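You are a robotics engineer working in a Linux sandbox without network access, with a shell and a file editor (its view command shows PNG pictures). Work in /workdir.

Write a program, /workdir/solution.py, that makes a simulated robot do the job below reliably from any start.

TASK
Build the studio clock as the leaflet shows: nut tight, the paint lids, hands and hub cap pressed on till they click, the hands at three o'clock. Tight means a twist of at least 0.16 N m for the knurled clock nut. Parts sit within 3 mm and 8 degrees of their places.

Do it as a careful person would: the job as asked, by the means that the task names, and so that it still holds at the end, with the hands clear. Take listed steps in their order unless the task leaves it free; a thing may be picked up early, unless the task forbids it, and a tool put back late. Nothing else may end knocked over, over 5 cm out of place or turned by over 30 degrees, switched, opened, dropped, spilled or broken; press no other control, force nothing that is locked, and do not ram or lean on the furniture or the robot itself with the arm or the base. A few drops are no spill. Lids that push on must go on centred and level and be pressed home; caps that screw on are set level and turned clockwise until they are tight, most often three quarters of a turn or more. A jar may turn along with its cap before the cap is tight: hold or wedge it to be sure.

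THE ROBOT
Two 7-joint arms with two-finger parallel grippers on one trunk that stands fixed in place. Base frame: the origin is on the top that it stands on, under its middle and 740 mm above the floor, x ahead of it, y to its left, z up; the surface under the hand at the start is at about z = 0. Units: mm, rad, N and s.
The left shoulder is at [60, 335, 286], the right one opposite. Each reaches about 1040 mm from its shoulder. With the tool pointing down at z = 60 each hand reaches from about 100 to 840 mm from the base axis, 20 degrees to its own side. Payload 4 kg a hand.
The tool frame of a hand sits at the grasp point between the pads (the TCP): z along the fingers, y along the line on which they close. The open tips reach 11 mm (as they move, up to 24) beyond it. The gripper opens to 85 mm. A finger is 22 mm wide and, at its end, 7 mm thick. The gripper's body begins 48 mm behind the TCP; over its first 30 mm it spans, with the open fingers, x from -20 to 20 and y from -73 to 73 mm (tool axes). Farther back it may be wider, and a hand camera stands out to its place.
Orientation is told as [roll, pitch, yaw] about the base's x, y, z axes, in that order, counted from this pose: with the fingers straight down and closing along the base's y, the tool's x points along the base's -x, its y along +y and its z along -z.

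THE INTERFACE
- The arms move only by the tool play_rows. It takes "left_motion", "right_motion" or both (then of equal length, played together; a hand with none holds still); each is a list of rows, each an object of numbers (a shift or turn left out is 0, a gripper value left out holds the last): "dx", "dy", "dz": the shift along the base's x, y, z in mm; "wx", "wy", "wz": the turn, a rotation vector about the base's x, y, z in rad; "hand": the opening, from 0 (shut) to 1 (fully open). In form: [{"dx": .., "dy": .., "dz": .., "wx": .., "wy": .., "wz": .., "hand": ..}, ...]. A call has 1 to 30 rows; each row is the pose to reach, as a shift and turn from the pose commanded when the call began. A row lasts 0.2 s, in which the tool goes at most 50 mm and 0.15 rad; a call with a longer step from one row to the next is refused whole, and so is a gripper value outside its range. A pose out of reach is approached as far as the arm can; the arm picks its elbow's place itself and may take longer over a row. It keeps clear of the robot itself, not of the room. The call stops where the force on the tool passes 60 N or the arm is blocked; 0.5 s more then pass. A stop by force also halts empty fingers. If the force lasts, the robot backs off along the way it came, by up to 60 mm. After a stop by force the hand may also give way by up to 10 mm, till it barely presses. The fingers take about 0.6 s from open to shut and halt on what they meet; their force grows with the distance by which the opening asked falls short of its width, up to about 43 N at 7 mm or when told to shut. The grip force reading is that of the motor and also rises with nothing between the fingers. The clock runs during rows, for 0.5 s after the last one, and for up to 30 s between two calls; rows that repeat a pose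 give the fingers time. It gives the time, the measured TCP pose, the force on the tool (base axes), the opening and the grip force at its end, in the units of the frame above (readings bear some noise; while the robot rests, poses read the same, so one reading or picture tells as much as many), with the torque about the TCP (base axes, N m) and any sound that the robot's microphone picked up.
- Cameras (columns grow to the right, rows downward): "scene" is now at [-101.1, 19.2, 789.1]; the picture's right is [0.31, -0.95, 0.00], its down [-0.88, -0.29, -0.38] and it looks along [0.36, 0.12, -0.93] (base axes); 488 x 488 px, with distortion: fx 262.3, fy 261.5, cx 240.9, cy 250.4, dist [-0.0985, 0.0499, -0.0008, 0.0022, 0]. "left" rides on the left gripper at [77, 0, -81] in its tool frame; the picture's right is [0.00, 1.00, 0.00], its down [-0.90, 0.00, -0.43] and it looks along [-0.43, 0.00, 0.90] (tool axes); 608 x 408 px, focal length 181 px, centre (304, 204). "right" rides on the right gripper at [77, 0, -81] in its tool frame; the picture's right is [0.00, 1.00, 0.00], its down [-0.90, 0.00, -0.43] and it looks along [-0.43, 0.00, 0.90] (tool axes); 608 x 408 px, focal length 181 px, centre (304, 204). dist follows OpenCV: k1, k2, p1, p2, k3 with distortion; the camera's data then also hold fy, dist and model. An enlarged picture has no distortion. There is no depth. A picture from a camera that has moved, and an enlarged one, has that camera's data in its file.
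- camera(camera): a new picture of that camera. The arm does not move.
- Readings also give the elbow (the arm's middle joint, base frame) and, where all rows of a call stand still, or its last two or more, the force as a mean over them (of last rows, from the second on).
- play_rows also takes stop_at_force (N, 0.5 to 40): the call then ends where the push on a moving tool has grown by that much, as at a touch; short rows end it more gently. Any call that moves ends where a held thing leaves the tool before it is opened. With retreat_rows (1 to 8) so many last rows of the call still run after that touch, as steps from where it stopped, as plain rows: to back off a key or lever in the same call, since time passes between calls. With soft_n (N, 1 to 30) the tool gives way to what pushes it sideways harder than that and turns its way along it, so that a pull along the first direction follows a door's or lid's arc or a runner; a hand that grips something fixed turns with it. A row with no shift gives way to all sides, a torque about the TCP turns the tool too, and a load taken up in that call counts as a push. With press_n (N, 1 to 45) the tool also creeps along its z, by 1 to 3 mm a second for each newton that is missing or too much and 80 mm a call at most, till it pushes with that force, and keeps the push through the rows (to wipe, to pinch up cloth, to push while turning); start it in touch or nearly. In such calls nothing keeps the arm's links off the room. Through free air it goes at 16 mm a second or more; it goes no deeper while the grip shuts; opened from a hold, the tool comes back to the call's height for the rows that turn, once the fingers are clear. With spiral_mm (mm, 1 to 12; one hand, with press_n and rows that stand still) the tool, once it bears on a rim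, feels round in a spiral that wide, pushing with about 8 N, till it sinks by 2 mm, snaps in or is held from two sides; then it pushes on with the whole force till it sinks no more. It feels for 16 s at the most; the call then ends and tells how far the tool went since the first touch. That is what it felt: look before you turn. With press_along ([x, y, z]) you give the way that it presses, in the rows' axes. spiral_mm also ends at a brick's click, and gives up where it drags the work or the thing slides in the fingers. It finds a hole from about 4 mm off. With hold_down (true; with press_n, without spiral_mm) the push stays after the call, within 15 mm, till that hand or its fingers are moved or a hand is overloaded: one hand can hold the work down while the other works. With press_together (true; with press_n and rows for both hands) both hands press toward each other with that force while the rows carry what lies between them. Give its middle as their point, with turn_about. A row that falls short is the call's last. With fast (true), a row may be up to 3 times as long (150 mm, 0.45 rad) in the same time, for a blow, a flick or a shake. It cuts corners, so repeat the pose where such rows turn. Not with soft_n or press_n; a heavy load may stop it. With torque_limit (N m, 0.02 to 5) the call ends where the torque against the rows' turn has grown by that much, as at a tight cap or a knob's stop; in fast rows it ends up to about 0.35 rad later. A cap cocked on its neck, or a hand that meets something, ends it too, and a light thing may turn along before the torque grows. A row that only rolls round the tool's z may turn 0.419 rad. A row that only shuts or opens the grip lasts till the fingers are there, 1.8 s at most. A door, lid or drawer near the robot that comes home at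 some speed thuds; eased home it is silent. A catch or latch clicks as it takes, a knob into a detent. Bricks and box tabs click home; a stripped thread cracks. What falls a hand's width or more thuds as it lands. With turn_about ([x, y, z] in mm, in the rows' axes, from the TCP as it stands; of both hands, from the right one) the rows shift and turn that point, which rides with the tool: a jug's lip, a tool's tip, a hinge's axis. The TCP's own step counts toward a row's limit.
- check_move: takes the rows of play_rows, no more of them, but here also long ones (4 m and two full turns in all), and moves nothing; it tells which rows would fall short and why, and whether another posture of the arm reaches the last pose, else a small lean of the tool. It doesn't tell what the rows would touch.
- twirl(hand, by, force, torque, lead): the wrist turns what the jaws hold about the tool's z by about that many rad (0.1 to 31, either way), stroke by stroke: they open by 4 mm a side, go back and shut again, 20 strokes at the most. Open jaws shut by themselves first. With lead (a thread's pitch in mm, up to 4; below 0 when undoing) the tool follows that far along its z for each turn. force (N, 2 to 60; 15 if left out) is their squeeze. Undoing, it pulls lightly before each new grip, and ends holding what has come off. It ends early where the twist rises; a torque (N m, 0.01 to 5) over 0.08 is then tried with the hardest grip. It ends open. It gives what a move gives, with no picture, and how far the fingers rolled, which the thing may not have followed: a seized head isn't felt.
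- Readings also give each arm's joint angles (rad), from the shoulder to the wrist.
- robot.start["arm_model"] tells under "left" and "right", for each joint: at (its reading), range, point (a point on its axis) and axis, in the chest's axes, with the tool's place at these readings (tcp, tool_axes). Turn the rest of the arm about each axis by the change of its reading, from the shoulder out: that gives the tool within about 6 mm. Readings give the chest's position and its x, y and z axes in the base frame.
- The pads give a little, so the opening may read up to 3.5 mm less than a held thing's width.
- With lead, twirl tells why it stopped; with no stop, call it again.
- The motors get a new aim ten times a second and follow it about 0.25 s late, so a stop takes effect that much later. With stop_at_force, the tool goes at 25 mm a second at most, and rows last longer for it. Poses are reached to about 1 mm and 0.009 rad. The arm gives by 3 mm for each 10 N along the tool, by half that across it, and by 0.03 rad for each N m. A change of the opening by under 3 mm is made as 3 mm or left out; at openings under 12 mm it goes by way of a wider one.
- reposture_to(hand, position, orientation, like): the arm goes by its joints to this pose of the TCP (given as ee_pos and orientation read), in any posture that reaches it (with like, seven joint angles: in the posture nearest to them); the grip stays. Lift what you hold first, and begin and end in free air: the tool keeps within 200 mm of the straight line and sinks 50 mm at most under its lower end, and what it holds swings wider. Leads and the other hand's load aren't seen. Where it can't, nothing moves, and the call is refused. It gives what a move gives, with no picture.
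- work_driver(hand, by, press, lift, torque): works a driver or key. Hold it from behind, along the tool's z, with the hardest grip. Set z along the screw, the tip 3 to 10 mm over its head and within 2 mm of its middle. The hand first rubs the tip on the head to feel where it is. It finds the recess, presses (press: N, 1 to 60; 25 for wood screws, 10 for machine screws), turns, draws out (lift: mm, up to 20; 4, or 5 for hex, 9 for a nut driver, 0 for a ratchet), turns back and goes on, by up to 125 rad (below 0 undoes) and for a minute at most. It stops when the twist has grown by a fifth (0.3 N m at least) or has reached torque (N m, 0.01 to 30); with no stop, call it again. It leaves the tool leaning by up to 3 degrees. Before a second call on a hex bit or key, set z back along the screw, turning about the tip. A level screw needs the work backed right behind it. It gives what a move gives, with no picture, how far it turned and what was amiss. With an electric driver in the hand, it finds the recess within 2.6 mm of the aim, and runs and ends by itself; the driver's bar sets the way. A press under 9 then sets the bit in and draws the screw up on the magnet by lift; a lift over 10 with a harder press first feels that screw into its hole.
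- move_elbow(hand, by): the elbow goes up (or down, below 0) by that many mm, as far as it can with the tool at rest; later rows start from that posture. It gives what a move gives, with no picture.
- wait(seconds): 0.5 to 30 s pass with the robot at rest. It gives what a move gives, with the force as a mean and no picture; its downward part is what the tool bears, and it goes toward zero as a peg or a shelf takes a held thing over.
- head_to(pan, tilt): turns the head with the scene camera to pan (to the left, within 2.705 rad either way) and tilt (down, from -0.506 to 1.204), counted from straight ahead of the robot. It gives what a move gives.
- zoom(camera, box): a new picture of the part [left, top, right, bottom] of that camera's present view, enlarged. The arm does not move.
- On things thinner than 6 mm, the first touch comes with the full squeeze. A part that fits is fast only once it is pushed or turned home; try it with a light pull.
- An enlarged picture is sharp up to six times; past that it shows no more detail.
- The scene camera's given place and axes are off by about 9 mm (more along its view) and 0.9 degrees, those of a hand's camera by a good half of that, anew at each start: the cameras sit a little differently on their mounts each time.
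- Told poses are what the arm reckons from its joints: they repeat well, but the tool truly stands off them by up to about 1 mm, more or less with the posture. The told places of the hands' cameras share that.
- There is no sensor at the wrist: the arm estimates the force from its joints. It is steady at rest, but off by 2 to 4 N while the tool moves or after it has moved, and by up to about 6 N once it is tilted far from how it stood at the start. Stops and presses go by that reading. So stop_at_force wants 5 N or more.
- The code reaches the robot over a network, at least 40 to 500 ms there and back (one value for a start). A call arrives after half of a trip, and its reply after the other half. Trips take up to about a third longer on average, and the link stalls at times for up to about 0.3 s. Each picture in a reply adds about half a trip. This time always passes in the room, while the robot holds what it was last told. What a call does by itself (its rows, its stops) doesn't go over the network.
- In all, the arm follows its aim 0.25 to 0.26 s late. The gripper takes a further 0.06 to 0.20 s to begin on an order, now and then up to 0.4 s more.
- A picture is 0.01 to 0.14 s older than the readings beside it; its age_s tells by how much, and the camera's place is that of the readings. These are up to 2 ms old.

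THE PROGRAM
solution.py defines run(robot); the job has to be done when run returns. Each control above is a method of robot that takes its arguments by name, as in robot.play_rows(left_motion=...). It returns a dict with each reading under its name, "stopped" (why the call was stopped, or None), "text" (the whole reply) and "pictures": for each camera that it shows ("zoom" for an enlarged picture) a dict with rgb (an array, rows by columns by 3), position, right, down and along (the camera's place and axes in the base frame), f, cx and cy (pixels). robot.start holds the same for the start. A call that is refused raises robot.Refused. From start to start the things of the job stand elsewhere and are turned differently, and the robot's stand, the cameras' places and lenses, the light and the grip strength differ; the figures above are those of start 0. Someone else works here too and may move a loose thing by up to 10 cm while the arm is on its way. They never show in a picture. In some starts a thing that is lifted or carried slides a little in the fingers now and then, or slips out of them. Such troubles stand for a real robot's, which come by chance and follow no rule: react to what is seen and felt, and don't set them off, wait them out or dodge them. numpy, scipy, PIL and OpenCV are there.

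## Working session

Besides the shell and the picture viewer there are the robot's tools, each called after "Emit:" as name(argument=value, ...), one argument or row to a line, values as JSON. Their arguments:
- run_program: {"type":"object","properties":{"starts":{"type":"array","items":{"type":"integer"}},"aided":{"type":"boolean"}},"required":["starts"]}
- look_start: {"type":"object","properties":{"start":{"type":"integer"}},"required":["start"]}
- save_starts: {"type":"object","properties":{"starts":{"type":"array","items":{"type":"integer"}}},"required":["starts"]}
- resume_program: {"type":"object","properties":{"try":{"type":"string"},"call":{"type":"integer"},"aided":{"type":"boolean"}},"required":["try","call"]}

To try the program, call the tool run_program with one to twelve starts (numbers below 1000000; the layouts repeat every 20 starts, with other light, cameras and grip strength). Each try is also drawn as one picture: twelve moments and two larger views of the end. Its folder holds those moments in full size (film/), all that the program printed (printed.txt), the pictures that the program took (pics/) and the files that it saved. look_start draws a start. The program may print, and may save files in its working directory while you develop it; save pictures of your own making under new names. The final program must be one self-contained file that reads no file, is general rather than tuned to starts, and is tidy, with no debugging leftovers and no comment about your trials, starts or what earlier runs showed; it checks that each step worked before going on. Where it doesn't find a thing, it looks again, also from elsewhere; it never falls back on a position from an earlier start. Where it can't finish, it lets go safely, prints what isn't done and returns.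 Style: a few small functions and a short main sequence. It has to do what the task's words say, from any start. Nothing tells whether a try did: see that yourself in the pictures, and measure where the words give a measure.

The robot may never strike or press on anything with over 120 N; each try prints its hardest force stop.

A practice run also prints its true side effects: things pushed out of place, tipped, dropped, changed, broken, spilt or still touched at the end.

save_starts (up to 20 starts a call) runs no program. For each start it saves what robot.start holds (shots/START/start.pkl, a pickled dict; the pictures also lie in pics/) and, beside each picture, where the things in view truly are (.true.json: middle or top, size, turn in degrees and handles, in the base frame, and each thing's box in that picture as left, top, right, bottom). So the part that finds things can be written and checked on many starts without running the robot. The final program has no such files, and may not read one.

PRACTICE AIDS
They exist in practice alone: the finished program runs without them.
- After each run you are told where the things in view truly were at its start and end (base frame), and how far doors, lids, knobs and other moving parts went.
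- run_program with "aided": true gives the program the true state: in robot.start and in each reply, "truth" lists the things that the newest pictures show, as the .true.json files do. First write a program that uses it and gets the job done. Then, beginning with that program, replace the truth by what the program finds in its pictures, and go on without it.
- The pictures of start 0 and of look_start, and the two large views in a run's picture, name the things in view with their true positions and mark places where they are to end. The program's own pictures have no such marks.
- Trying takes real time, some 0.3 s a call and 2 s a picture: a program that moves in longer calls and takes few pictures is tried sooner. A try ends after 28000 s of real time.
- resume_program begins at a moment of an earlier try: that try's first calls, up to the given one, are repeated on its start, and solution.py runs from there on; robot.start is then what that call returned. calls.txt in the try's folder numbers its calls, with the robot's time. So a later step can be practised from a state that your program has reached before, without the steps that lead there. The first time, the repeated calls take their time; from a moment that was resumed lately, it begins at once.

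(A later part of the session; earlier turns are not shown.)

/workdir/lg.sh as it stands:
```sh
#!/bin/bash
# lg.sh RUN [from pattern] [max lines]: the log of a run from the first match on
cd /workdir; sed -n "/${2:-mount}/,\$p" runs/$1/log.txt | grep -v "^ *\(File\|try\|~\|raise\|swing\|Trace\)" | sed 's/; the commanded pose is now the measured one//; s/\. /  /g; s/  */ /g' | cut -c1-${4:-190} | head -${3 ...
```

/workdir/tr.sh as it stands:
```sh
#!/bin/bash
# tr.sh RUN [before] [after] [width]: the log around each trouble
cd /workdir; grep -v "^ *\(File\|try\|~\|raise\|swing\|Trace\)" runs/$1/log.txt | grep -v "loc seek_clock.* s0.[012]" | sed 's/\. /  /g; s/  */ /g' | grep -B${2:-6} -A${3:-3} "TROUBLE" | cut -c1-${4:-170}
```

```bash
cd /workdir && for f in runs/059*/log.txt; do awk -v r=${f:14:2} '/mount /{p=$2} /refind True 0\.[45]/{print r,p,$0} /loc check_hold v[0-9]* s0\.3/{print r,p,$0} /loc offset v[0-9]* s0\.[23]/{print r,p,$0}' $f; done | sed 's/  */ /g' | cut -c1-90; for s in 72 75 67; do ./tr.sh 059_start$s 5 9 110 | grep "refind\|loc measure\|TROUBLE" | tail -5; done
```

```text
61 orange loc offset v117 s0.33 [273.05 227.32 23.86 -4.74 0. ] d [ 0.73 -0.7 0. ] 0.0
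62 red refind True 0.43 [140.8 -68.27 0.72 0. 0. ]
62 green loc check_hold v165 s0.37 [290.86 173.8 76.6 27.62 0.23] d [ 0.11 -0.07 0. ] 0.0
67 minute refind True 0.56 [322.37 81.98 7.28 -87.65 0. ]
72 orange refind True 0.42 [ 240.5 -360.86 -0.4 0. 0. ]
74 minute refind True 0.57 [408.34 67.89 7.45 -92.01 0. ]
75 yellow loc check_hold v116 s0.38 [235.22 211.41 76. -22.63 0.21] d [0.15 0.92 0. ] 0.0
75 minute refind True 0.57 [409.2 74.76 7.38 -91.45 0. ]
76 brown refind True 0.49 [ 70.64 -36.7 -0.88 0. 0. ]
76 brown refind True 0.48 [ 70.78 -37.08 -0.45 -0.23 0. ]
76 minute refind True 0.43 [430.79 63.32 7.43 -89.58 0. ]
77 yellow refind True 0.56 [152.8 -56.18 1.87 0. 0. ]
78 orange loc offset v116 s0.39 [207.92 226.37 23.82 12.93 0. ] d [-0.22 0.27 0. ] 0.0
 refind True 0.86 [ 206.88 -298.81 0.27 0 0 ]
 loc measure v109 s0.01 [ 209.58 -299.26 0.27 0 0 ] d [ 2.7 -0.45 -0 ] 0.0
 !! TROUBLE the orange lid is not where it was
 refind True 0.42 [ 240.5 -360.86 -0.4 0 0 ]
 refind True 0.86 [ 239.94 -364.38 -0.44 0 0 ]
 refind True 0.96 [313.81 55.02 9.32 0 0 ]
 loc measure v47 s0.07 [307.45 61.69 9.99 0 0 ] d [-6.36 6.68 0.66] 0.0
 !! TROUBLE the nut is not where it was
 refind True 1.00 [289.07 71.68 9.75 0 0 ]
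 refind True 0.97 [288.51 71.59 9.94 0 0 ]
 refind True 0.89 [ 316.39 -249.19 -3.96 0 0 ]
 loc measure v160 s0.39 [ 317.22 -250.99 -4.25 0 0 ] d [ 0.83 -1.8 -0.3 ] 0.0
 !! TROUBLE the grey lid is not where it was
 refind True 0.81 [ 316.5 -248.8 -3.33 0 0 ]
 loc measure v163 s0.51 [ 317.01 -248.64 0.06 0 0 ] d [0.51 0.16 3.39] 0.0
```

```bash
cd /workdir && ./lg.sh 059_start67 "mount gasket" 45 125 | grep -v "loc seek\|choose\|loc sight\|seek_clock\|stance_over" | cut -c1-125 | head -32; grep -h -A12 "mount gasket" runs/059*/log.txt runs/047*/log.txt| grep "grip 22" | sed 's/.*F\[.*\] o//' | tr '\n' ' '
```

```text
 mount gasket #78 t183
 bring gasket #78 t183
 take gasket #78 t183
 refind True 0.99 [131.49 51.99 17.62 2.28 0 ]
 loc measure v19 s0.68 [132.19 52.28 15.06 2.28 0 ] d [ 0.7 0.28 -2.56] 0.0
 crossing [131.41 52.17 13.68]
 lower 0.1 [132.25 52.15 10.28 -3.1 0 ] F[-0.5 1.9 0.8] o41.5 
 grip 22 -> [132.3 52.3 10.66 -3.1 0 ] F[-0.5 1.9 1.1] o20.4 
 hover right gasket #88 t201
 move stopped in row [131.85 52.69 71.28 -3.1 -0 ] F[0.9 3.3 1.3] o21.8 stopped in row 2 (right hand): the held thing left th
 !! TROUBLE the right arm was stopped: stopped in row 2 (right hand): the held thing left the tool
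 recover gasket #89 t202
 loc check_hold v20 s0.01 [135.18 55.73 75.3 2.28 0.41] d [3.62 3.06 0 ] 0.0
 held v21 s0.05 [ 0 -1.14 9.95] [ 0 -0 0.]
 look_for gasket #91 t204
 find_clock #91 t204
 loc offset v27 s0.18 [ 264.44 284.24 20.06 -108.8 0 ] d [-3.55 5.99 0 ] 0.0
 sits False
 survey #100 t228
 survey washer 1.00[185 52.] nut 1.00[184 9.] palette 1.00[375 547.] hour 0.87[279 71.] teal 0.86[226 -64.] green 0.85[345 -5
 bring gasket #120 t261
 take gasket #120 t261
 refind True 0.99 [131.73 50.9 17.51 2.28 0 ]
 loc measure v28 s0.67 [132.1 51.19 15.05 2.28 0 ] d [ 0.37 0.3 -2.46] 0.0
 crossing [131.66 51.07 14.25]
 lower 0.2 [132.55 51.17 10.38 -3.1 -0 ] F[-0.6 3 3 ] o40.5 
 grip 22 -> [132.55 51.27 10.48 -3.1 -0 ] F[-0.7 3.2 3.5] o23.1 
 hover right gasket #133 t290
 loc check_hold v29 s0.72 [267.81 278.19 80 86.28 0.31] d [0.13 0.22 0 ] 0.0
 held v30 s0.73 [0 0.13 0.3 ] [-0 0 -0.]
 insert right gasket #136 t295
 lower 0.0 [267.05 279.06 40.78 -1.63 -0 ] F[-0.1 2.2 2 ] o26.9 
22.4  22.8  23.5  20.4  23.5  18.7  22.4  23.5  22.6  22.0  22.6  22.9  19.5  22.4  21.2  23.2  23.2  23.6  24.0  23.6  23.0  24.0  23.7  
```

```bash
cd /workdir && ls && wc -l src/*.py && cat build.sh && cat src/10_geometry.py src/15_parts.py
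```

```text
build.sh
dev
lg.sh
log.txt
pics
rs.sh
runs
shots
solution.py
src
start0
tmp
tr.sh
  115 src/10_geometry.py
   31 src/15_parts.py
   60 src/17_colours.py
   58 src/18_kit.py
  232 src/20_vision.py
  110 src/25_finding.py
  238 src/30_arm.py
  191 src/40_bench.py
  196 src/50_planning.py
  181 src/60_handling.py
  308 src/70_fitting.py
 1720 total
#!/bin/bash
# build.sh [extra dev files]: concatenates the sources into solution.py
cd /workdir; cat src/*.py "$@" > solution.py
"""Builds the studio clock. Units: mm, rad, N. Poses are 4 x 4 matrices in the base frame."""
import itertools
from contextlib import suppress
from dataclasses import dataclass, replace
from functools import cached_property

import cv2
import numpy as np
from scipy.ndimage import binary_opening, distance_transform_edt, map_coordinates
from scipy.optimize import least_squares
from scipy.spatial.transform import Rotation

PI = np.pi


class Trouble(Exception):
    """A step did not work."""


# ---------------------------------------------------------------- poses

def pose(x=0.0, y=0.0, z=0.0, yaw=0.0, pitch=0.0, roll=0.0):
    (a, b, c), (p, q, r) = np.cos([yaw, pitch, roll]).tolist(), np.sin([yaw, pitch, roll]).tolist()
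    return np.array([[a * b, a * q * r - p * c, a * q * c + p * r, x],
                     [p * b, p * q * r + a * c, p * q * c - a * r, y],
                     [-q, b * r, b * c, z], [0, 0, 0, 1]], float)


def nudge(step):
    """The pose that a shift and a rotation vector make."""
    frame = pose(*step[:3])
    frame[:3, :3] = Rotation.from_rotvec(step[3:6]).as_matrix()
    return frame


def shifted(frame, step, axes=np.eye(3)):
    """A pose after a shift and a turn about its own origin, both told in the given axes."""
    step = np.asarray(step, float)
    return pose(*frame[:3, 3]) @ nudge(np.r_[axes @ step[:3], axes @ step[3:6]]) @ pose(*-frame[:3, 3]) @ frame


def apply(frame, points):
    return np.asarray(points, float) @ frame[:3, :3].T + frame[:3, 3]


def xy(frame):
    return frame[:2, 3]


def heading(frame):
    return np.arctan2(frame[1, 0], frame[0, 0])


def lean(frame):
    return np.arccos(np.clip(frame[2, 2], -1, 1))


def wrap(angle):
    return (angle + PI) % (2 * PI) - PI


def length(vectors):
    return np.linalg.norm(vectors, axis=-1)


def direction(angle):
    return np.stack([np.cos(angle), np.sin(angle)], -1)


# ---------------------------------------------------------------- shapes

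def circle(radius, z, centre=(0.0, 0.0), count=48):
    points = centre + radius * direction(np.arange(count) * 2 * PI / count)
    return np.c_[points, np.full(count, z)]


def turned(*profile):
    """A convex solid of revolution from (radius, z) pairs."""
    return np.vstack([circle(radius, z) for radius, z in profile])


def box(xs, ys, zs):
    return np.array([(x, y, z) for x in xs for y in ys for z in zs], float)


def block(xs, ys, zs, chamfer):
    """A box with its edges taken off."""
    sides = np.array([xs, ys, zs], float)
    return np.vstack([box(*sides + np.outer(inset, (chamfer, -chamfer))) for inset in 1 - np.eye(3)])


def rod(z, *profile):
    """A convex round rod along x from (radius, x) pairs."""
    return turned(*profile)[:, [2, 0, 1]] + [0, 0, z]


class Shape:
    """What shows of a thing: convex solids (later ones in front), rims (with the sign of their step in
    brightness) and the two ends of bores that one sees through."""

    def __init__(self, solids=(), rims=(), bores=()):
        self.solids, self.rims, self.bores = list(solids), list(rims), list(bores)
        self.points = np.vstack(self.solids + [rim for rim, _ in self.rims])
        self.bulk = np.vstack([self.points, self.points * (1, 1, 0)])
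        self.size = max(length(self.points[:, :2]))
        self.centre = np.array([0, 0, self.points[:, 2].max() / 2])

    def resting(self, frame, spot, ground):
        """The pose, turned as this one, in which the centre is above a spot and the lowest point on the ground."""
        return pose(*spot - apply(frame, self.centre)[:2], ground - self.foot(frame)) @ frame

    def foot(self, frame):
        return apply(frame, self.bulk)[:, 2].min()


def clock_hand(hub, bore, reach):
    """A clock hand that points along x."""
    shank = rod(2.6, (2, -18.3), (2.6, -6), (2.8, reach - 9), (2, reach - 4.5), (0.2, reach))
    return Shape([shank, turned((hub, 0), (hub, 7.3), (hub - 0.5, 7.8))], [(circle(bore, 7.8), 0)])


def ring(outer, inner, height):
    return Shape([turned((outer, 0), (outer, height))], bores=[(circle(inner, 0), circle(inner, height))])


# The clock's frame: x toward three o'clock, y toward twelve, the origin under the shaft.
POCKET_SIDE = [(28.8, -28.8), (28.8, -13.05), (46.1, -13.05), (46.1, 13.05), (28.8, 13.05), (28.8, 28.8), (9.8, 28.8), (9.8, 40)]
POCKET = np.array([(x, y, 20) for x, y in POCKET_SIDE] + [(-x, y, 20) for x, y in POCKET_SIDE[::-1]])
PINS = [(36, 45), (-36, 45)]
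WELLS = {hour: 80 * direction(PI / 2 - hour * PI / 6) for hour in range(1, 13)}
SHAFT = [turned((4.9, 16), (4.9, 37), (3.9, 39)), turned((3.0, 39), (3.0, 47), (2.4, 48)),
         turned((1.7, 48), (1.7, 60), (0.8, 62))]

BACK = Shape([turned((100, 0), (100, 20))], [(POCKET, 1)])
SUNK_MOVEMENT = Shape(SHAFT, [(circle(3, 16, (0, 33.5)), -1)])
MOVEMENT = Shape([block((-8.6, 8.6), (27, 38.5), (0, 15.4), 0.5), block((-27.6, 27.6), (-27.6, 27.6), (0, 15.8), 1), *SHAFT],
                 SUNK_MOVEMENT.rims)
PALETTE = Shape(rims=[(circle(12.35, 8, well), 1) for well in WELLS.values()]
                + [(circle(3.1, 8, pin), 1) for pin in PINS] + [(circle(4.8, 8), 1)])
GASKET, WASHER = ring(12.6, 5.35, 2), ring(10.6, 5.35, 1.3)
SQUEEZED_GASKET = Shape([GASKET.solids[0] * (1.02, 0.89, 1)], bores=[[end * (1, 0.82, 1) for end in GASKET.bores[0]]])
NUT = Shape(rims=[(circle(10.2, 10), 0), (circle(5.2, 10), 1)])
LID = Shape([turned((9.1, 15), (9.1, 17.8), (1.5, 21.2)), turned((10.4, 0), (11.5, 1.2), (11.8, 6), (11.8, 15.8), (11, 17))],
            [(circle(10.35, 17), 0)])
HOUR_HAND, MINUTE_HAND = clock_hand(7.8, 3.2, 48), clock_hand(6.8, 1.95, 65)
CAP = Shape([turned((6.2, 0), (6.4, 8.9), (3.5, 11.5))])
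```

```bash
cd /workdir && cat src/17_colours.py src/18_kit.py src/20_vision.py
```

```text
# ---------------------------------------------------------------- colours

# As they show once a picture is balanced so that the table has its colour.
TABLE = (150, 175, 150)
COLOURS = [("table", TABLE), ("table", (95, 113, 96)), ("wood", (177, 142, 92)), ("wood", (140, 108, 70)),
           ("slate", (93, 109, 113)), ("rubber", (168, 81, 64)), ("brass", (224, 187, 73)), ("brass", (150, 115, 35)),
           ("brass", (226, 215, 105)), ("brass", (226, 220, 145)),
           ("yellow", (234, 220, 62)), ("orange", (219, 138, 59)), ("red", (196, 62, 54)), ("pink", (232, 124, 161)),
           ("purple", (143, 85, 155)), ("blue", (60, 108, 175)), ("teal", (52, 159, 152)), ("green", (147, 200, 74)),
           ("brown", (113, 80, 58)), ("black", (55, 56, 54)), ("grey", (132, 138, 135)), ("white", (232, 239, 223))]
GROUND, UNSEEN = "table wood", len(COLOURS)


def among(colours):
    """For each of the known colours, whether it is one of these; a half for what is out of sight."""
    return np.array([name in colours.split() for name, _ in COLOURS] + [0.5])


def hue_and_tone(rgb):
    red, green, blue = np.moveaxis(np.log(np.asarray(rgb, np.float32) + 20), -1, 0)
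    return np.stack([red - green, blue - green, 0.1 * (red + green + blue)], -1)


def colour_labels(rgb):
    """For each pixel, the number of the nearest of the known colours."""
    rgb = cv2.GaussianBlur(rgb, (0, 0), 0.8)
    red, blue, tone = np.moveaxis(hue_and_tone(rgb), -1, 0)
    greenish = (abs(red + blue + 0.26) < 0.13) & (abs(red - blue) < 0.22) & (tone > 1.35)
    table = np.median(rgb[greenish], 0) if greenish.mean() > 0.02 else TABLE
    known = hue_and_tone([colour for _, colour in COLOURS])
    return np.argmax(hue_and_tone(rgb * np.divide(TABLE, table)) @ known.T - np.sum(known ** 2, 1) / 2, -1)


def dots(z, *spots):
    return np.array([(x, y, z) for x, y in spots], float)


def rings(z, *radii):
    return np.vstack([circle(radius, z, count=12) for radius in radii])


# Marks tell a thing by the colours at points of it; the first point is the one to search for.
def lid_marks(colour):
    return [(colour, rings(17, 0, 4, 7.5)), (GROUND, rings(8.5, 17, 19)), (GROUND, rings(8.5, 23, 27))]


def hand_marks(tip, reach):
    return [(tip, box((reach - 7, reach - 9, reach - 5), [0], [4])), ("black", box(range(-10, reach - 26, 4), [0], [5])),
            ("black grey", rings(7, 4.5)), (GROUND, box((-16, 15, 25, 35), (-7.5, 7.5), [2]))]


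BACK_MARKS = [("slate", dots(20, (0, -70))), ("slate", rings(20, 70, 90)), (GROUND, rings(10, 120))]
MOVEMENT_MARKS = [("black", box((18, -18, -22, 22), (-20, -10, 10, 20), [16])), ("black grey slate", box((-6, 6), (30, 34), [15])),
                  (GROUND, dots(10, (-23, 37), (23, 37), (-18, 40), (18, 40))), (GROUND, rings(8, 50))]
PALETTE_MARKS = [("wood", dots(8, (-52, 0))), ("wood", rings(8, 30, 100)), ("wood", box((-115, -165), (-15, 0, 15), [8])),
                 ("table", dots(8, (-140, 12), (-195, 0), (-140, 92), (-150, -85), (122, 0), (0, 125), (0, -125)))]
GASKET_MARKS = [("rubber red", rings(2, 8, 10.5)), ("wood brown black", rings(2, 1.5)), (GROUND + " brown", rings(0, 17))]
WASHER_MARKS = [("brass yellow", rings(1, 7.5, 8.5)), ("wood brown black", rings(1, 1.5)), (GROUND + " brown", rings(0, 15))]
NUT_MARKS = [("white grey", rings(10, 7.5, 8.5)), ("black brown slate wood", rings(10, 1.5)), (GROUND, rings(5, 19))]
CAP_MARKS = [("brass", dots(7, (0, 0))), ("brass yellow white", rings(7, 2, 4.5)), (GROUND, rings(5, 10.5, 12)), (GROUND, rings(5, 15, 18))]
# ---------------------------------------------------------------- the kit

def angles(count):
    return np.arange(count) * 2 * PI / count


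@dataclass(eq=False)
class Part:
    name: str
    shape: Shape
    marks: list
    seat: np.ndarray            # its place in the clock's frame
    width: float = 0.0          # between the pads
    gape: float = 0.0           # the opening that lets it go
    tip: float = 0.0            # how high above its foot the finger tips end
    squeeze: float = 0.0        # the opening asked while it is held
    middle: tuple = (0, 0, 5)   # the point between the pads, before the turn of the grip
    grips: tuple = tuple(angles(24))
    grounds: tuple = (0, 8)     # the heights at which it may lie, the likeliest first
    yaws: int = 1               # how many turns to try when looking for it
    keyed: bool = False         # whether its turn matters
    leans: tuple = ()           # the angles from upright at which it may also come to rest
    fuss: float = 5             # the cost of fitting it with the tool tilted


def lid(colour, hour):
    return Part(colour + " lid", LID, lid_marks(colour), pose(*WELLS[hour], 24.2), 23.3, 30, 9, middle=(0, 0, 13),
                leans=(0.35, PI / 2, 2.65))


back = Part("back", BACK, BACK_MARKS, pose(), grounds=(0,), keyed=True)
movement = Part("movement", MOVEMENT, MOVEMENT_MARKS, pose(z=4), 55, 64, grips=(PI / 2, -PI / 2), yaws=24, keyed=True,
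                leans=(0.15,), fuss=30)
gasket = Part("gasket", GASKET, GASKET_MARKS, pose(z=20), 22.5, 36, -4.5, 22, (0, 0, 1), grounds=(16, 8, 0))
palette = Part("palette", PALETTE, PALETTE_MARKS, pose(z=21.5), 66, 73, -4.5, 0, (69.3, 0, 5), tuple(angles(12)[3:10]), (29.5, 0), 36, True)
washer = Part("washer", WASHER, WASHER_MARKS, pose(z=29.7), 22.4, 32, -3.5, 18, (0, 0, 1), grounds=(16, 8, 0))
nut = Part("nut", NUT, NUT_MARKS, pose(z=30.7), 21.5, 29, 1.5, grounds=(8, 0), leans=(0.25, 0.55), fuss=40)
lids = [lid(colour, hour) for colour, hour in zip(
    "pink red orange yellow green teal blue purple white grey black brown".split(), (3, 2, 1, 12, 7, 6, 5, 4, 11, 10, 9, 8))]
hour_hand = Part("hour hand", HOUR_HAND, hand_marks("red rubber", 48), pose(z=43.7), 16.3, 24, 1.7,
                 grips=(0, PI), grounds=(8, 0), yaws=72, keyed=True)
minute_hand = Part("minute hand", MINUTE_HAND, hand_marks("blue", 65), pose(z=52.3, yaw=PI / 2), 14.3, 22, 1.7,
                   grips=(0, PI), grounds=(8, 0), yaws=72, keyed=True)
hands = [hour_hand, minute_hand]
cap = Part("hub cap", CAP, CAP_MARKS, pose(z=60.5), 13.3, 21, 1.7, leans=(0.5, PI / 2, 2.5))
STEPS = [movement, gasket, palette, washer, nut, *lids, *hands, cap]


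def face(built):
    """What shows of the clock once these parts are on it."""
    if palette not in built:
        return BACK
    top = 28.8 if nut in built else 29.6
    return Shape([apply(part.seat, turned((12.35, 4.6), (11.8, 15.3), (11.2, 16.5))) for part in lids if part in built],
                 [(circle(12.35, top, xy(part.seat)), 1) for part in lids if part not in built]
                 + [(circle(3.1, top, pin), 1) for pin in PINS])


# ---------------------------------------------------------------- pictures

class View:
    """A picture with its camera; mount is the camera's true pose relative to the told one."""

    def __init__(self, picture, mount=np.eye(4)):
        self.rgb = np.asarray(picture["rgb"], np.float32)
        self.focal, self.middle = picture["f"], np.array([picture["cx"], picture["cy"]])
        self.told = pose(*picture["position"])
        axes = np.array([picture["right"], picture["down"], picture["along"]]).T
        self.told[:3, :3] = Rotation.from_matrix(axes).as_matrix()
        self.camera = self.told @ mount
        self.blockers = []
        self.blurs = {}

    def project(self, points):
        local = (points - self.camera[:3, 3]) @ self.camera[:3, :3]
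        return self.middle + self.focal * local[..., :2] / np.maximum(local[..., 2:], 1.0)

    def on_level(self, pixels, z):
        """Where the rays of these pixels meet a level plane."""
        flat = (np.asarray(pixels, float) - self.middle) / self.focal
        rays = np.concatenate([flat, np.ones_like(flat[..., :1])], -1) @ self.camera[:3, :3].T
        return self.camera[:3, 3] + rays * (z - self.camera[2, 3]) / np.minimum(rays[..., 2:], -0.05)

    def scale(self, point):
        """Pixels for a millimetre at that point."""
        return self.focal / max((point - self.camera[:3, 3]) @ self.camera[:3, 2], 1.0)

    def shows(self, pixels, margin=3):
        return np.all((pixels > margin) & (pixels < np.array(self.rgb.shape[1::-1]) - 1 - margin), -1)

    def sample(self, pixels, blur=1.0):
        if blur not in self.blurs:
            self.blurs[blur] = cv2.GaussianBlur(self.rgb, (0, 0), blur)
        grid = np.clip(pixels, -9, 999).astype(np.float32)
        return cv2.remap(self.blurs[blur], grid, None, cv2.INTER_LINEAR, borderMode=cv2.BORDER_REPLICATE)

    @cached_property
    def labels(self):
        labels = colour_labels(self.rgb).astype(np.uint8)
        for solid in self.blockers:
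            cv2.fillConvexPoly(labels, self.contour(solid).astype(np.int32), UNSEEN)
        return labels

    def has(self, colours, points):
        """Which points have one of these colours; a half where they are out of sight."""
        pixels = self.project(points)
        columns, rows = np.moveaxis(np.clip(pixels + 0.5, 0, np.array(self.labels.shape[::-1]) - 1).astype(int), -1, 0)
        return among(colours)[np.where(self.shows(pixels, 0), self.labels[rows, columns], UNSEEN)]

    def hull(self, points):
        return cv2.convexHull(self.project(points).astype(np.float32), returnPoints=False)[:, 0]

    def contour(self, points):
        return cv2.convexHull(self.project(points).astype(np.float32))[:, 0]


def spread(view, frame, loop, spacing):
    """Points spaced evenly along a closed line in the picture, with its outward normals there."""
    loop = np.vstack([loop, loop[:1]])
    pixels = view.project(apply(frame, loop))
    steps = np.diff(pixels, axis=0)
    run = np.r_[0, np.cumsum(length(steps))]
    at = np.linspace(0, run[-1], int(np.clip(run[-1] / spacing, 10, 90)), endpoint=False) + 1e-3
    points = np.stack([np.interp(at, run, column) for column in loop.T], 1)
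    along = steps[np.clip(np.searchsorted(run, at) - 1, 0, len(steps) - 1)]
    sense = np.sign(np.sum(pixels[:-1, 0] * pixels[1:, 1] - pixels[1:, 0] * pixels[:-1, 1]))
    return points, sense * along[:, ::-1] * [1, -1] / np.maximum(length(along)[:, None], 1e-9)


def inside(pixels, hull, margin):
    """Which pixels lie within a hull that is widened by the margin."""
    result = np.all((pixels > hull.min(0) - margin) & (pixels < hull.max(0) + margin), 1)
    result[result] = [cv2.pointPolygonTest(hull, tuple(pixel), True) > -margin for pixel in pixels[result]]
    return result


def outline(view, shape, frame):
    """The edges of a shape that should be in sight: own points, normals in the picture, signs of the step."""
    solids = [apply(frame, solid) for solid in shape.solids]
    hulls = [view.contour(solid) for solid in solids]
    lines = [(solid[view.hull(solids[i])], 0, hulls[i + 1:], None) for i, solid in enumerate(shape.solids)]
    elevation = (view.camera[:3, 3] - frame[:3, 3]) @ frame[:3, 2]
    lines += [(rim, sign, [], None) for rim, sign in shape.rims if elevation > rim[0, 2] + 25]
    lines += [(ends[i], 0, [], view.contour(apply(frame, ends[1 - i]))) for ends in shape.bores for i in (0, 1)]
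    blockers = [view.contour(solid) for solid in view.blockers]
    found = []
    for loop, sign, covers, window in lines:
        points, normals = spread(view, frame, loop, 6.0)
        pixels = view.project(apply(frame, points))
        seen = view.shows(pixels, 6) & (window is None or inside(pixels, window, 0.3))
        for hull in covers + blockers:
            seen &= ~inside(pixels, hull, 3)
        found.append((points[seen], normals[seen], np.full(seen.sum(), sign)))
    return [np.concatenate(column) for column in zip(*found)]


def contrast(inner, outer, signs):
    """Strength of a colour step, relative to the brightness; none where its sign is wrong."""
    step = outer - inner
    strength = length(step) / (length(outer + inner) / 2 + 90)
    return np.where(signs * step.sum(-1) < 0, 0.0, strength)


def search(view, shape, frame, reach, turn=0.0, plane=np.eye(3)):
    """The shift and turn in a plane, within reach, that lays the outline best on the picture's edges."""
    scale = view.scale(frame[:3, 3])
    size = shape.size
    step = max(reach / 8, 1.5 / scale)
    while True:
        blur = round(max(1.0, 0.6 * step * scale), 1)
        ticks = np.arange(-np.ceil(reach / step), np.ceil(reach / step) + 1) * step
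        shifts = box(ticks, ticks, [0]) @ plane.T
        turns = np.ceil(turn * size / step / 1.5)
        best = (-1.0, frame)
        for angle in np.linspace(-turn, turn, 2 * int(turns) + 1):
            trial = shifted(frame, np.r_[0, 0, 0, 0, 0, angle], plane)
            points, normals, signs = outline(view, shape, trial)
            if len(points) < 8:
                continue
            pixels = view.project(apply(trial, points) + shifts[:, None])
            steps = contrast(view.sample(pixels - blur * normals, blur), view.sample(pixels + blur * normals, blur), signs)
            scores = np.mean(steps / (steps + 0.08), 1)
            if scores.max() > best[0]:
                best = (scores.max(), pose(*shifts[scores.argmax()]) @ trial)
        frame = best[1]
        if step * scale < 2.5:
            return frame
        reach, turn, step = 1.5 * step, min(turn, 2 * step / size), step / 2.5


def edges(view, shape, frame, reach):
    """For each point of the outline, the strongest edge within reach (pixels) along its normal."""
    points, normals, signs = outline(view, shape, frame)
    if len(points) < 8:
        return points, normals, normals, np.zeros(len(points), bool)
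    pixels = view.project(apply(frame, points))
    offsets = np.arange(-reach - 1.5, reach + 1.6, 0.5)
    colours = view.sample(pixels[:, None] + normals[:, None] * offsets[:, None])
    steps = length(colours[:, 4:] - colours[:, :-4]) * (contrast(colours[:, :-4], colours[:, 4:], signs[:, None]) > 0)
    rows, peak = np.arange(len(points)), np.clip(steps.argmax(1), 1, steps.shape[1] - 2)
    before, top, after = (steps[rows, peak + k] for k in (-1, 0, 1))
    fine = offsets[peak + 2] + 0.25 * (before - after) / np.minimum(before - 2 * top + after, -1e-6)
    return points, normals, pixels + normals * fine[:, None], (top >= np.maximum(before, after)) & (top > 7)


def adjust(views, shape, place, slack, reaches=(5, 3, 2.5)):
    """Fits numbers, each known to within its slack, to the edges; place turns them into the shape's pose.

    Gives the numbers and the share of the outline that lies on edges."""
    def misses(numbers):
        frame = place(numbers * slack)
        return np.concatenate([np.sum((view.project(apply(frame, points[found])) - pixels[found]) * normals[found], 1)
                               for view, (points, normals, pixels, found) in zip(views, matches)])

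    def costs(numbers):
        miss = misses(numbers)
        return np.r_[np.sign(miss) * np.sqrt(np.log1p((3 * miss / reach) ** 2)) / 2, numbers]

    numbers = np.zeros(len(slack))
    for reach in reaches:
        frame = place(numbers * slack)
        matches = [edges(view, shape, frame, reach) for view in views]
        numbers = least_squares(costs, numbers, x_scale="jac", max_nfev=15).x
    return numbers * slack, np.sum(np.abs(misses(numbers)) < 1.3) / max(sum(len(m[0]) for m in matches), 25)


def locate(view, shape, guess, reach, turn=0.0, rise=0.0, tip=0.0):
    """The pose of a shape near a guess, and the share of its outline that the picture confirms."""
    frame = search(view, shape, guess, reach, turn)
    slack = np.array([3, 3, rise, tip, tip, min(turn, 0.1)])
    numbers, share = adjust([view], shape, lambda numbers: shifted(frame, numbers), slack)
    return shifted(frame, numbers), share


def locate_held(view, shape, guess, hand, turn):
    """The pose of a shape that may have slid along the pads and turned on them, and the share that is confirmed."""
    pads = hand[:3, [2, 0, 1]]
    frame = search(view, shape, pose(*3 * pads[:, 0]) @ guess, 7, turn, pads[:, [0, 2, 2]] * (1, 0.2, 1))
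    slack = np.array([3, 0.1, 0.5, 0.01, 0.01, 0.005 + turn / 8])
    numbers, share = adjust([view], shape, lambda numbers: shifted(frame, numbers, pads), slack)
    return shifted(frame, numbers, pads), share


def calibrate(views, shape, frames):
    """The camera's mount with which all views show the shape in one place, that place, and the share confirmed."""
    def place(numbers):
        for view in views:
            view.camera = view.told @ mount @ nudge(numbers[:6])
        return middle @ pose(numbers[6], numbers[7], 0, numbers[8])

    def costs(numbers):
        points = apply(place(numbers * slack), shape.points)
        return np.concatenate([(view.project(points) - pixels).ravel() / 10 for view, pixels in zip(views, seen)] + [numbers])

    seen = [view.project(apply(frame, shape.points)) for view, frame in zip(views, frames)]
    mount, middle = np.linalg.inv(views[0].told) @ views[0].camera, pose(*xy(frames[0]), 0, heading(frames[0]))
    slack = np.array([6, 6, 6, 0.012, 0.012, 0.012, 20, 20, 0.1])
    numbers = least_squares(costs, np.zeros(9)).x * slack
    mount, middle = mount @ nudge(numbers[:6]), place(numbers)
    numbers, share = adjust(views, shape, place, slack / 2)
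    return mount @ nudge(numbers[:6]), place(numbers), share


def spot(view, marks, ground, yaws):
    """Level poses at which a thing's marks fit the picture, each with its score, the best first."""
    colours, points = marks[0]
    size = max(length(points[:, :2]).max() for _, points in marks)
    stride = int(np.clip(size * view.focal / view.camera[2, 3] / 16, 1, 12))
    pixels = np.argwhere(among(colours)[view.labels[::stride, ::stride]] == 1)[:, ::-1] * stride
    anchors = view.on_level(pixels, ground + points[0, 2])
    anchors = anchors[length(anchors - view.camera[:3, 3]) < 1400]
    trials = []
    for yaw in yaws:
        turn = pose(yaw=yaw)
        places = anchors - apply(turn, points[0])
        scores = np.ones(len(places))
        for names, marked in marks:
            scores = scores * view.has(names, places[:, None] + apply(turn, marked)).mean(1)
            places, scores = places[scores > 0.15], scores[scores > 0.15]
        trials.append(np.c_[places, np.full(len(places), yaw), scores])
    trials, found = np.vstack(trials), []
    while len(trials) and len(found) < 3:
        best = trials[trials[:, 4].argmax()]
        near = length(trials[:, :2] - best[:2]) < size
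        alike = trials[near & (trials[:, 4] > 0.9 * best[4]) & (trials[:, 3] == best[3])]
        found.append((best[4], pose(*alike.mean(0)[:4])))
        trials = trials[~near]
    return found
```

```bash
cd /workdir && cat src/25_finding.py src/30_arm.py
```

```text
# ---------------------------------------------------------------- finding things

@dataclass
class Sighting:
    score: float
    frame: np.ndarray
    view: View


def fit(view, marks, frame):
    return np.prod([view.has(colours, apply(frame, points)).mean() for colours, points in marks])


def pin_holes(view, frame):
    """How much darker a palette in this pose is where its pin holes should be."""
    tones = [view.sample(view.project(apply(frame, [circle(radius, 8, pin, 12) for pin in PINS]))).mean() for radius in (2.4, 7)]
    return 1 - tones[0] / tones[1]


def right_way_round(view, frame, before=None):
    """The palette's wells look the same at every hour; its outline tells the turn, with its pin holes or its turn before."""
    def score(trial):
        hint = pin_holes(view, trial) if before is None else 0.15 * (abs(wrap(heading(trial) - before)) < PI / 12)
        return fit(view, palette.marks, trial) + hint

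    return max((frame @ pose(yaw=yaw) for yaw in angles(12)), key=score)


def sightings(view, part, ground, before=None):
    """Where a picture may show the part, judged by its colours and its outline."""
    found, guesses = [], spot(view, part.marks, ground, angles(part.yaws))
    if part is palette and before is not None:
        guesses.append((fit(view, part.marks, before), before))
    for score, frame in guesses:
        turn = PI if part in (back, movement) else 0.2 * part.keyed
        frame, share = locate(view, part.shape, frame, 3 + part.shape.size / 8, turn, rise=4)
        if part is palette:
            found.append(Sighting(share * (1 + score) / 2, right_way_round(view, frame), view))
        else:
            found.append(Sighting(score * (1 + share) / 2, frame, view))
    return found


def likeliest(found, near):
    """The best of some sightings; those near the given pose count for more."""
    return max(found, key=lambda seen: seen.score - length(xy(seen.frame) - xy(near)) / 3000, default=None)


def at_level(view, frame, z):
    """The level pose at this height that looks the same from the camera."""
    return pose(*view.on_level(view.project(frame[:3, 3]), z), heading(frame))


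def crossing(views, points):
    """The point nearest to the lines of sight to these points."""
    rays = [point - view.camera[:3, 3] for view, point in zip(views, points)]
    across = [np.eye(3) - np.outer(ray, ray) / (ray @ ray) for ray in rays]
    return np.linalg.solve(sum(across), sum(matrix @ point for matrix, point in zip(across, points)))


def stray(z, grounds):
    """How unlikely it is that a thing's lowest point is at this height."""
    return 0.06 * max(min(abs(z + 0.7 - ground) for ground in grounds) - 1.5, 0)


def tumbled(views, part, upright, grounds):
    """The upright, leaning or lying pose that best fits a picture from above and a close one, and its score."""
    shape, found = Shape(part.shape.solids) if part.shape.solids else part.shape, []
    ground = min(grounds, key=lambda ground: abs(ground - upright[2, 3]))
    for angle, toward in [(0, 0), *itertools.product(part.leans, angles(8))]:
        guess = shape.resting(shifted(upright, [0, 0, 0, *angle * direction(toward), 0]), xy(upright), ground)
        above, share_above = locate(views[0], shape, guess, 6, 0.1 if part.keyed else 0.4, tip=0.05)
        close, share = locate(views[1], shape, above, 7, 0.1, rise=4, tip=0.15)
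        centres = [apply(frame, shape.centre) for frame in (above, close)]
        frame = pose(*crossing(views, centres) - centres[1]) @ close
        found.append((frame, np.sqrt(share_above * share) - stray(shape.foot(frame), grounds) - 0.05 * (angle > 0)))
    return max(found, key=lambda pair: pair[1])


class Table:
    """Where the top was seen to be bare, and where the leaflets and the wall stand."""
    CELL = 8.0
    GRID = np.stack(np.meshgrid(np.arange(-160, 960, CELL), np.arange(-1200, 1600, CELL), [0.0], indexing="ij"), -1)[:, :, 0]

    def __init__(self, views, low):
        seen = np.any([view.has("table", self.GRID) == 1 for view in views], 0)
        self.bare = cv2.medianBlur(seen.astype(np.uint8), 3) > 0
        self.wall = np.percentile(self.GRID[self.bare][:, 0], 99.5)
        tall = ~self.bare & (self.GRID[..., 0] > LANE + 70)
        for frame in low:
            tall &= length(self.GRID[..., :2] - xy(frame)) > 125
        self.from_tall = distance_transform_edt(~binary_opening(tall, np.ones((7, 18)))) * self.CELL

    def read(self, chart, points):
        cells = (points[..., :2] - self.GRID[0, 0, :2]) / self.CELL
        return map_coordinates(chart, np.moveaxis(cells, -1, 0), order=1, mode="nearest")

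    def room(self, points, taken, spared):
        """How far the points are from all that lies on the top; taken and spared are (spot, radius) pairs."""
        bare = self.bare.copy()
        for discs, value in ((spared, True), (taken, False)):
            for middle, radius in discs:
                bare[length(self.GRID[..., :2] - middle) < radius] = value
        return self.read(distance_transform_edt(bare) * self.CELL, points)

    def clearance(self, points):
        """How far points in the air are from the wall and from the leaflets, which lean back."""
        return np.minimum(self.read(self.from_tall, points - 0.55 * points[:, 2:] * [1, 0, 0]), self.wall - points[:, 0])


# ---------------------------------------------------------------- arms

DOWN = np.diag([-1.0, 1.0, -1.0, 1.0])
LENS = np.array([77.0, 0.0, -81.0])
LENS_AXES = np.array([[0, 1, 0], [-0.903, 0, -0.43], [-0.43, 0, 0.903]])
ROW_KEYS = ("dx", "dy", "dz", "wx", "wy", "wz")
CARRY = 90.0    # height of the finger tips on the way
LANE = 330.0    # long ways keep this near to the robot, off the leaflet
BODY = np.vstack([box((-20, 20), (-73, 0, 73), [-48]), box((-45, 60, 100), (-30, 30), (-70, -110)), box([0], (-50, 50), [-300])])
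PALM = box((-20, 20), (-45, 45), (-32, -72))
POSTS = [(np.array(middle, float), radius) for middle, radius in (((0, 0), 48), ((-70, 0), 45), ((60, 335), 55), ((60, -335), 55))]


def stance_at(spot, z, yaw, tilt=0.0):
    """A stance: where the shut finger tips end, a yaw that counts whole turns, and a tilt about the closing line."""
    return np.array([spot[0], spot[1], z, yaw, tilt], float)


def tool(stance):
    """The tool's pose in a stance."""
    x, y, z, yaw, tilt = stance
    return pose(x, y, z + 11 * abs(np.sin(tilt)), yaw, tilt) @ DOWN @ pose(z=-24)


def stance_of(frame, yaw_near):
    """The stance for a pose of the tool."""
    yaw = np.arctan2(-frame[0, 1], frame[1, 1])
    tilt = np.arctan2(frame[2, 0], -frame[2, 2])
    end = apply(frame, (0, 0, 24))
    return stance_at(end, end[2] - 11 * abs(np.sin(tilt)), yaw_near + wrap(yaw - yaw_near), tilt)


def raised(stance, by):
    return stance + np.array([0, 0, by, 0, 0])


def at_height(stance, z):
    return raised(stance, z - stance[2])


def finger(opening, side):
    """One finger's hull in the tool frame."""
    end, pad = np.interp(opening, [0, 25, 35, 56, 73, 85], [24, 23.7, 22.8, 19.7, 15.5, 11]), opening / 2
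    section = [(11, 0, end), (11, 7.5, end), (13, 14, end - 8), (18, 36, end - 62), (11, 0, end - 38)]
    return np.array([(sign * x, side * (pad + y), z) for x, y, z in section for sign in (1, -1)])


def outside(value, low, high):
    return np.maximum(0, np.maximum(low - value, value - high))


class Arm:
    def __init__(self, robot, side):
        self.robot, self.side = robot, side
        self.sign = 1 if side == "left" else -1
        self.shoulder = np.array([60.0, 335.0 * self.sign])
        self.mount, self.calibrated, self.parked = np.eye(4), False, False
        self.clicked = False
        self.load = None    # the pose of a held part in the tool's frame
        self.source = None  # the stance in which it was taken
        self.read(robot.start)
        self.rejoin(2 * PI * self.sign * (self.joints[6] < 0))

    def read(self, reply):
        def value(name):
            return np.array(reply[f"{self.side}_{name}"])
        self.now = pose(*value("ee_pos"), *value("orientation")[::-1]) @ DOWN
        self.opening, self.joints, self.twist = float(value("opening")), value("joint angles"), value("torque")[2]
        self.reply = reply
        self.clicked |= "snap" in reply.get("text", "").partition("heard")[2][:80]
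        return reply

    def rejoin(self, yaw_near):
        """Takes the measured pose for the commanded one."""
        self.stance, self.aim = stance_of(self.now, yaw_near), self.now.copy()

    def height(self):
        return stance_of(self.now, 0.0)[2]

    def bearing(self, spot):
        return np.arctan2(*(spot[:2] - self.shoulder)[::-1])

    def within(self, spot, near, far):
        """The nearest spot whose distance from the shoulder lies between near and far."""
        return self.shoulder + np.clip(length(spot[:2] - self.shoulder), near, far) * direction(self.bearing(spot))

    def yaw(self, spot, roll):
        """The yaw at which the wrist is rolled this far from its stop; it is at ease from 0.4 to 5.2."""
        return self.bearing(spot) + self.sign * roll

    def stance_for(self, frame):
        return stance_of(frame, self.yaw(frame[:3, 3], 2.8))

    def strain(self, stance):
        """How awkward a stance is: near 0 at ease, over 5 out of reach or in touch with the robot's own posts."""
        frame = tool(stance)
        wrist, body = apply(frame, (0, 0, -307)), apply(frame, BODY)
        roll = self.sign * (stance[3] - self.bearing(wrist))
        gap = min(length(body[:, :2] - middle).min() - radius for middle, radius in POSTS)
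        return (outside(length(wrist[:2] - self.shoulder), 243, 700) / 4 + 5 * outside(roll, 0.4, 5.2) + 0.05 * abs(roll - 2.8)
                + 5 * outside(stance[4] * np.cos(roll), -0.6, 0.6) + max(0, 25 - gap) / 8 + max(0, 30 - body[:, 2].min()) / 5)

    # Moving

    def play(self, rows, **options):
        return self.read(self.robot.play_rows(**{self.side + "_motion": rows}, **options))

    def row(self, stance):
        goal = tool(stance)
        turn = Rotation.from_matrix(goal[:3, :3] @ self.aim[:3, :3].T).as_rotvec()
        return dict(zip(ROW_KEYS, map(float, np.r_[goal[:3, 3] - self.aim[:3, 3], turn])))

    def line(self, stances, step, angle):
        """Stances at most a step and an angle apart that lead through the given ones."""
        way, last = [], self.stance
        for goal in stances:
            change = goal - last
            count = int(np.ceil(max(length(change[:3]) / step, length(change[3:]) / angle, 1e-9)))
            way += [last + change * k / count for k in range(1, count + 1)]
            last = goal
        return way

    def reaches(self, *stances):
        rows = [self.row(stance) for stance in self.line(stances, 400, 1.2)]
        return "every row is in reach" in self.robot.check_move(**{self.side + "_motion": rows[:30]})["text"]

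    def move(self, *stances, opening=None, step=40.0, angle=0.125, dwell=0, **options):
        """Goes through the stances in straight lines; tells why it did not arrive, if it didn't."""
        way = self.line(stances, step, angle)
        way += way[-1:] * dwell
        for first in range(0, len(way), 22):
            leg = way[first:first + 22]
            rows = [self.row(stance) for stance in leg]
            if opening is not None:
                rows[0]["hand"] = opening / 85
            stopped = self.play(rows, **options)["stopped"]
            miss = self.now[:3, 3] - tool(leg[-1])[:3, 3]
            slew = abs(wrap(stance_of(self.now, 0.0)[3] - leg[-1][3]))
            if stopped or length(miss) > (2 if first + 22 >= len(way) else 8) or slew > 0.05:
                self.rejoin(min(leg, key=lambda stance: np.abs((tool(stance) - self.now) * [99, 99, 99, 1]).sum())[3])
                return stopped or "fell short"
            self.stance, self.aim = leg[-1], pose(*miss / 4) @ tool(leg[-1])
        return None

    def go(self, *stances, **options):
        """Moves through free air."""
        why = self.move(*stances, **options)
        if why == "fell short" and length(self.stance[:3] - stances[-1][:3]) < 25:
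            why = self.move(stances[-1], **options)
        if why:
            raise Trouble(f"the {self.side} arm was stopped: {why}")

    def route(self, start, goal):
        """A way through the air that keeps off the leaflet and leads round the robot's own posts."""
        start, goal = (at_height(stance, max(stance[2], CARRY)) for stance in (start, goal))
        if length(goal[:2] - start[:2]) < 130 and abs(goal[3] - start[3]) < 0.4:
            return [start, goal]
        way = np.linspace(start, goal, 7)
        way[:, 0], way[:, 4] = np.minimum(way[:, 0], LANE), np.clip(way[:, 4], -0.45, 0.45)
        wrists = 331 * np.sin(way[:, 4:]) * direction(way[:, 3])
        discs = [(np.tile(middle, (len(way), 1)), radius + 140) for middle, radius in POSTS] + [(self.shoulder - wrists, 255)]
        for middles, radius in discs:
            depth = np.sqrt(np.maximum(radius ** 2 - (way[:, 1] - middles[:, 1]) ** 2, 0))
            way[:, 0] = np.where(depth > 0, np.maximum(way[:, 0], middles[:, 0] + depth), way[:, 0])
        return [start, *way, goal]

    def travel(self, goal, **options):
        self.go(*self.route(self.stance, goal), goal, dwell=2, **options)

    def swing(self, spot, z, yaw):
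        """Goes by the joints, high up, into the natural posture."""
        if self.stance[2] < 140:
            front = self.shoulder + (320, 0)
            self.travel(stance_at(front, 150, np.clip(self.stance[3], *sorted(self.yaw(front, roll) for roll in (1, 4.6)))))
        bearing = self.bearing(spot)
        like = [-self.sign * bearing, 0.3, 0.0, 1.6, 0.0, 1.3, PI - self.sign * (yaw - bearing)]
        self.read(self.robot.reposture_to(hand=self.side, position=tool(stance_at(spot, z, yaw))[:3, 3].tolist(),
                                          orientation=[0.0, 0.0, float(wrap(yaw))], like=[*map(float, like)]))
        self.rejoin(yaw)
        self.parked = False

    def park(self):
        if not self.parked:
            self.swing(self.shoulder + 420 * direction(1.2 * self.sign), 200, 2.7 * self.sign)
            self.parked = True

    def limber(self):
        """Comes down to the work, with the elbow up."""
        if self.stance[2] > 140 or self.joints[1] < 0.15 or abs(self.joints[2]) > 1.4:
            self.swing(self.shoulder + (320, 0), 150, 2.7 * self.sign)
            self.go(at_height(self.stance, CARRY + 20))

    def roll_to(self, yaw, **options):
        """Turns the upright tool about its own axis."""
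        return self.move(stance_at(self.stance, self.stance[2], yaw), **{"angle": 0.39, **options})

    def lower(self, stance, force=9):
        """Lowers the tool until it is there or bears on something; gives the height that is left."""
        for _ in range(4):
            before = self.height()
            if not self.move(stance, step=4, dwell=2, stop_at_force=force) or self.height() > before - 1:
                break
        return self.height() - stance[2]

    def press(self, force, rows=8):
        """Pushes straight down, giving way to the sides."""
        self.play([{}] * rows, press_n=force, press_along=[0, 0, -1], soft_n=2)
        self.rejoin(self.stance[3])

    def ease(self):
        """Takes the strain of a push out of the arm."""
        self.press(1.5, rows=10)

    def grip(self, opening):
        for _ in range(6):
            if not self.play([{"hand": opening / 85}])["stopped"]:
                return
            self.rejoin(self.stance[3])
        raise Trouble(f"the {self.side} fingers do not get to their opening")

    def look(self, point=None, radius=None):
        """A picture of the hand's camera, enlarged to a ball about a point."""
        zoom = 1.0
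        if point is not None:
            ray = apply(np.linalg.inv(self.mount), LENS_AXES @ (apply(np.linalg.inv(self.now), point) - LENS))
            zoom = np.clip(204 * ray[2] / (180.6 * radius), 1, 6)
        if zoom < 1.1:
            picture = self.robot.camera(camera=self.side)["pictures"][self.side]
        else:
            whole = np.array([304.0, 204.0])
            middle = np.clip(whole + 180.6 * ray[:2] / ray[2], whole / zoom, 2 * whole - whole / zoom)
            corners = np.r_[middle - whole / zoom, middle + whole / zoom]
            picture = self.robot.zoom(camera=self.side, box=corners.tolist())["pictures"]["zoom"]
        view = View(picture, self.mount)
        view.blockers = [apply(self.now, solid) for solid in (PALM, finger(self.opening, 1), finger(self.opening, -1))]
        return view
```

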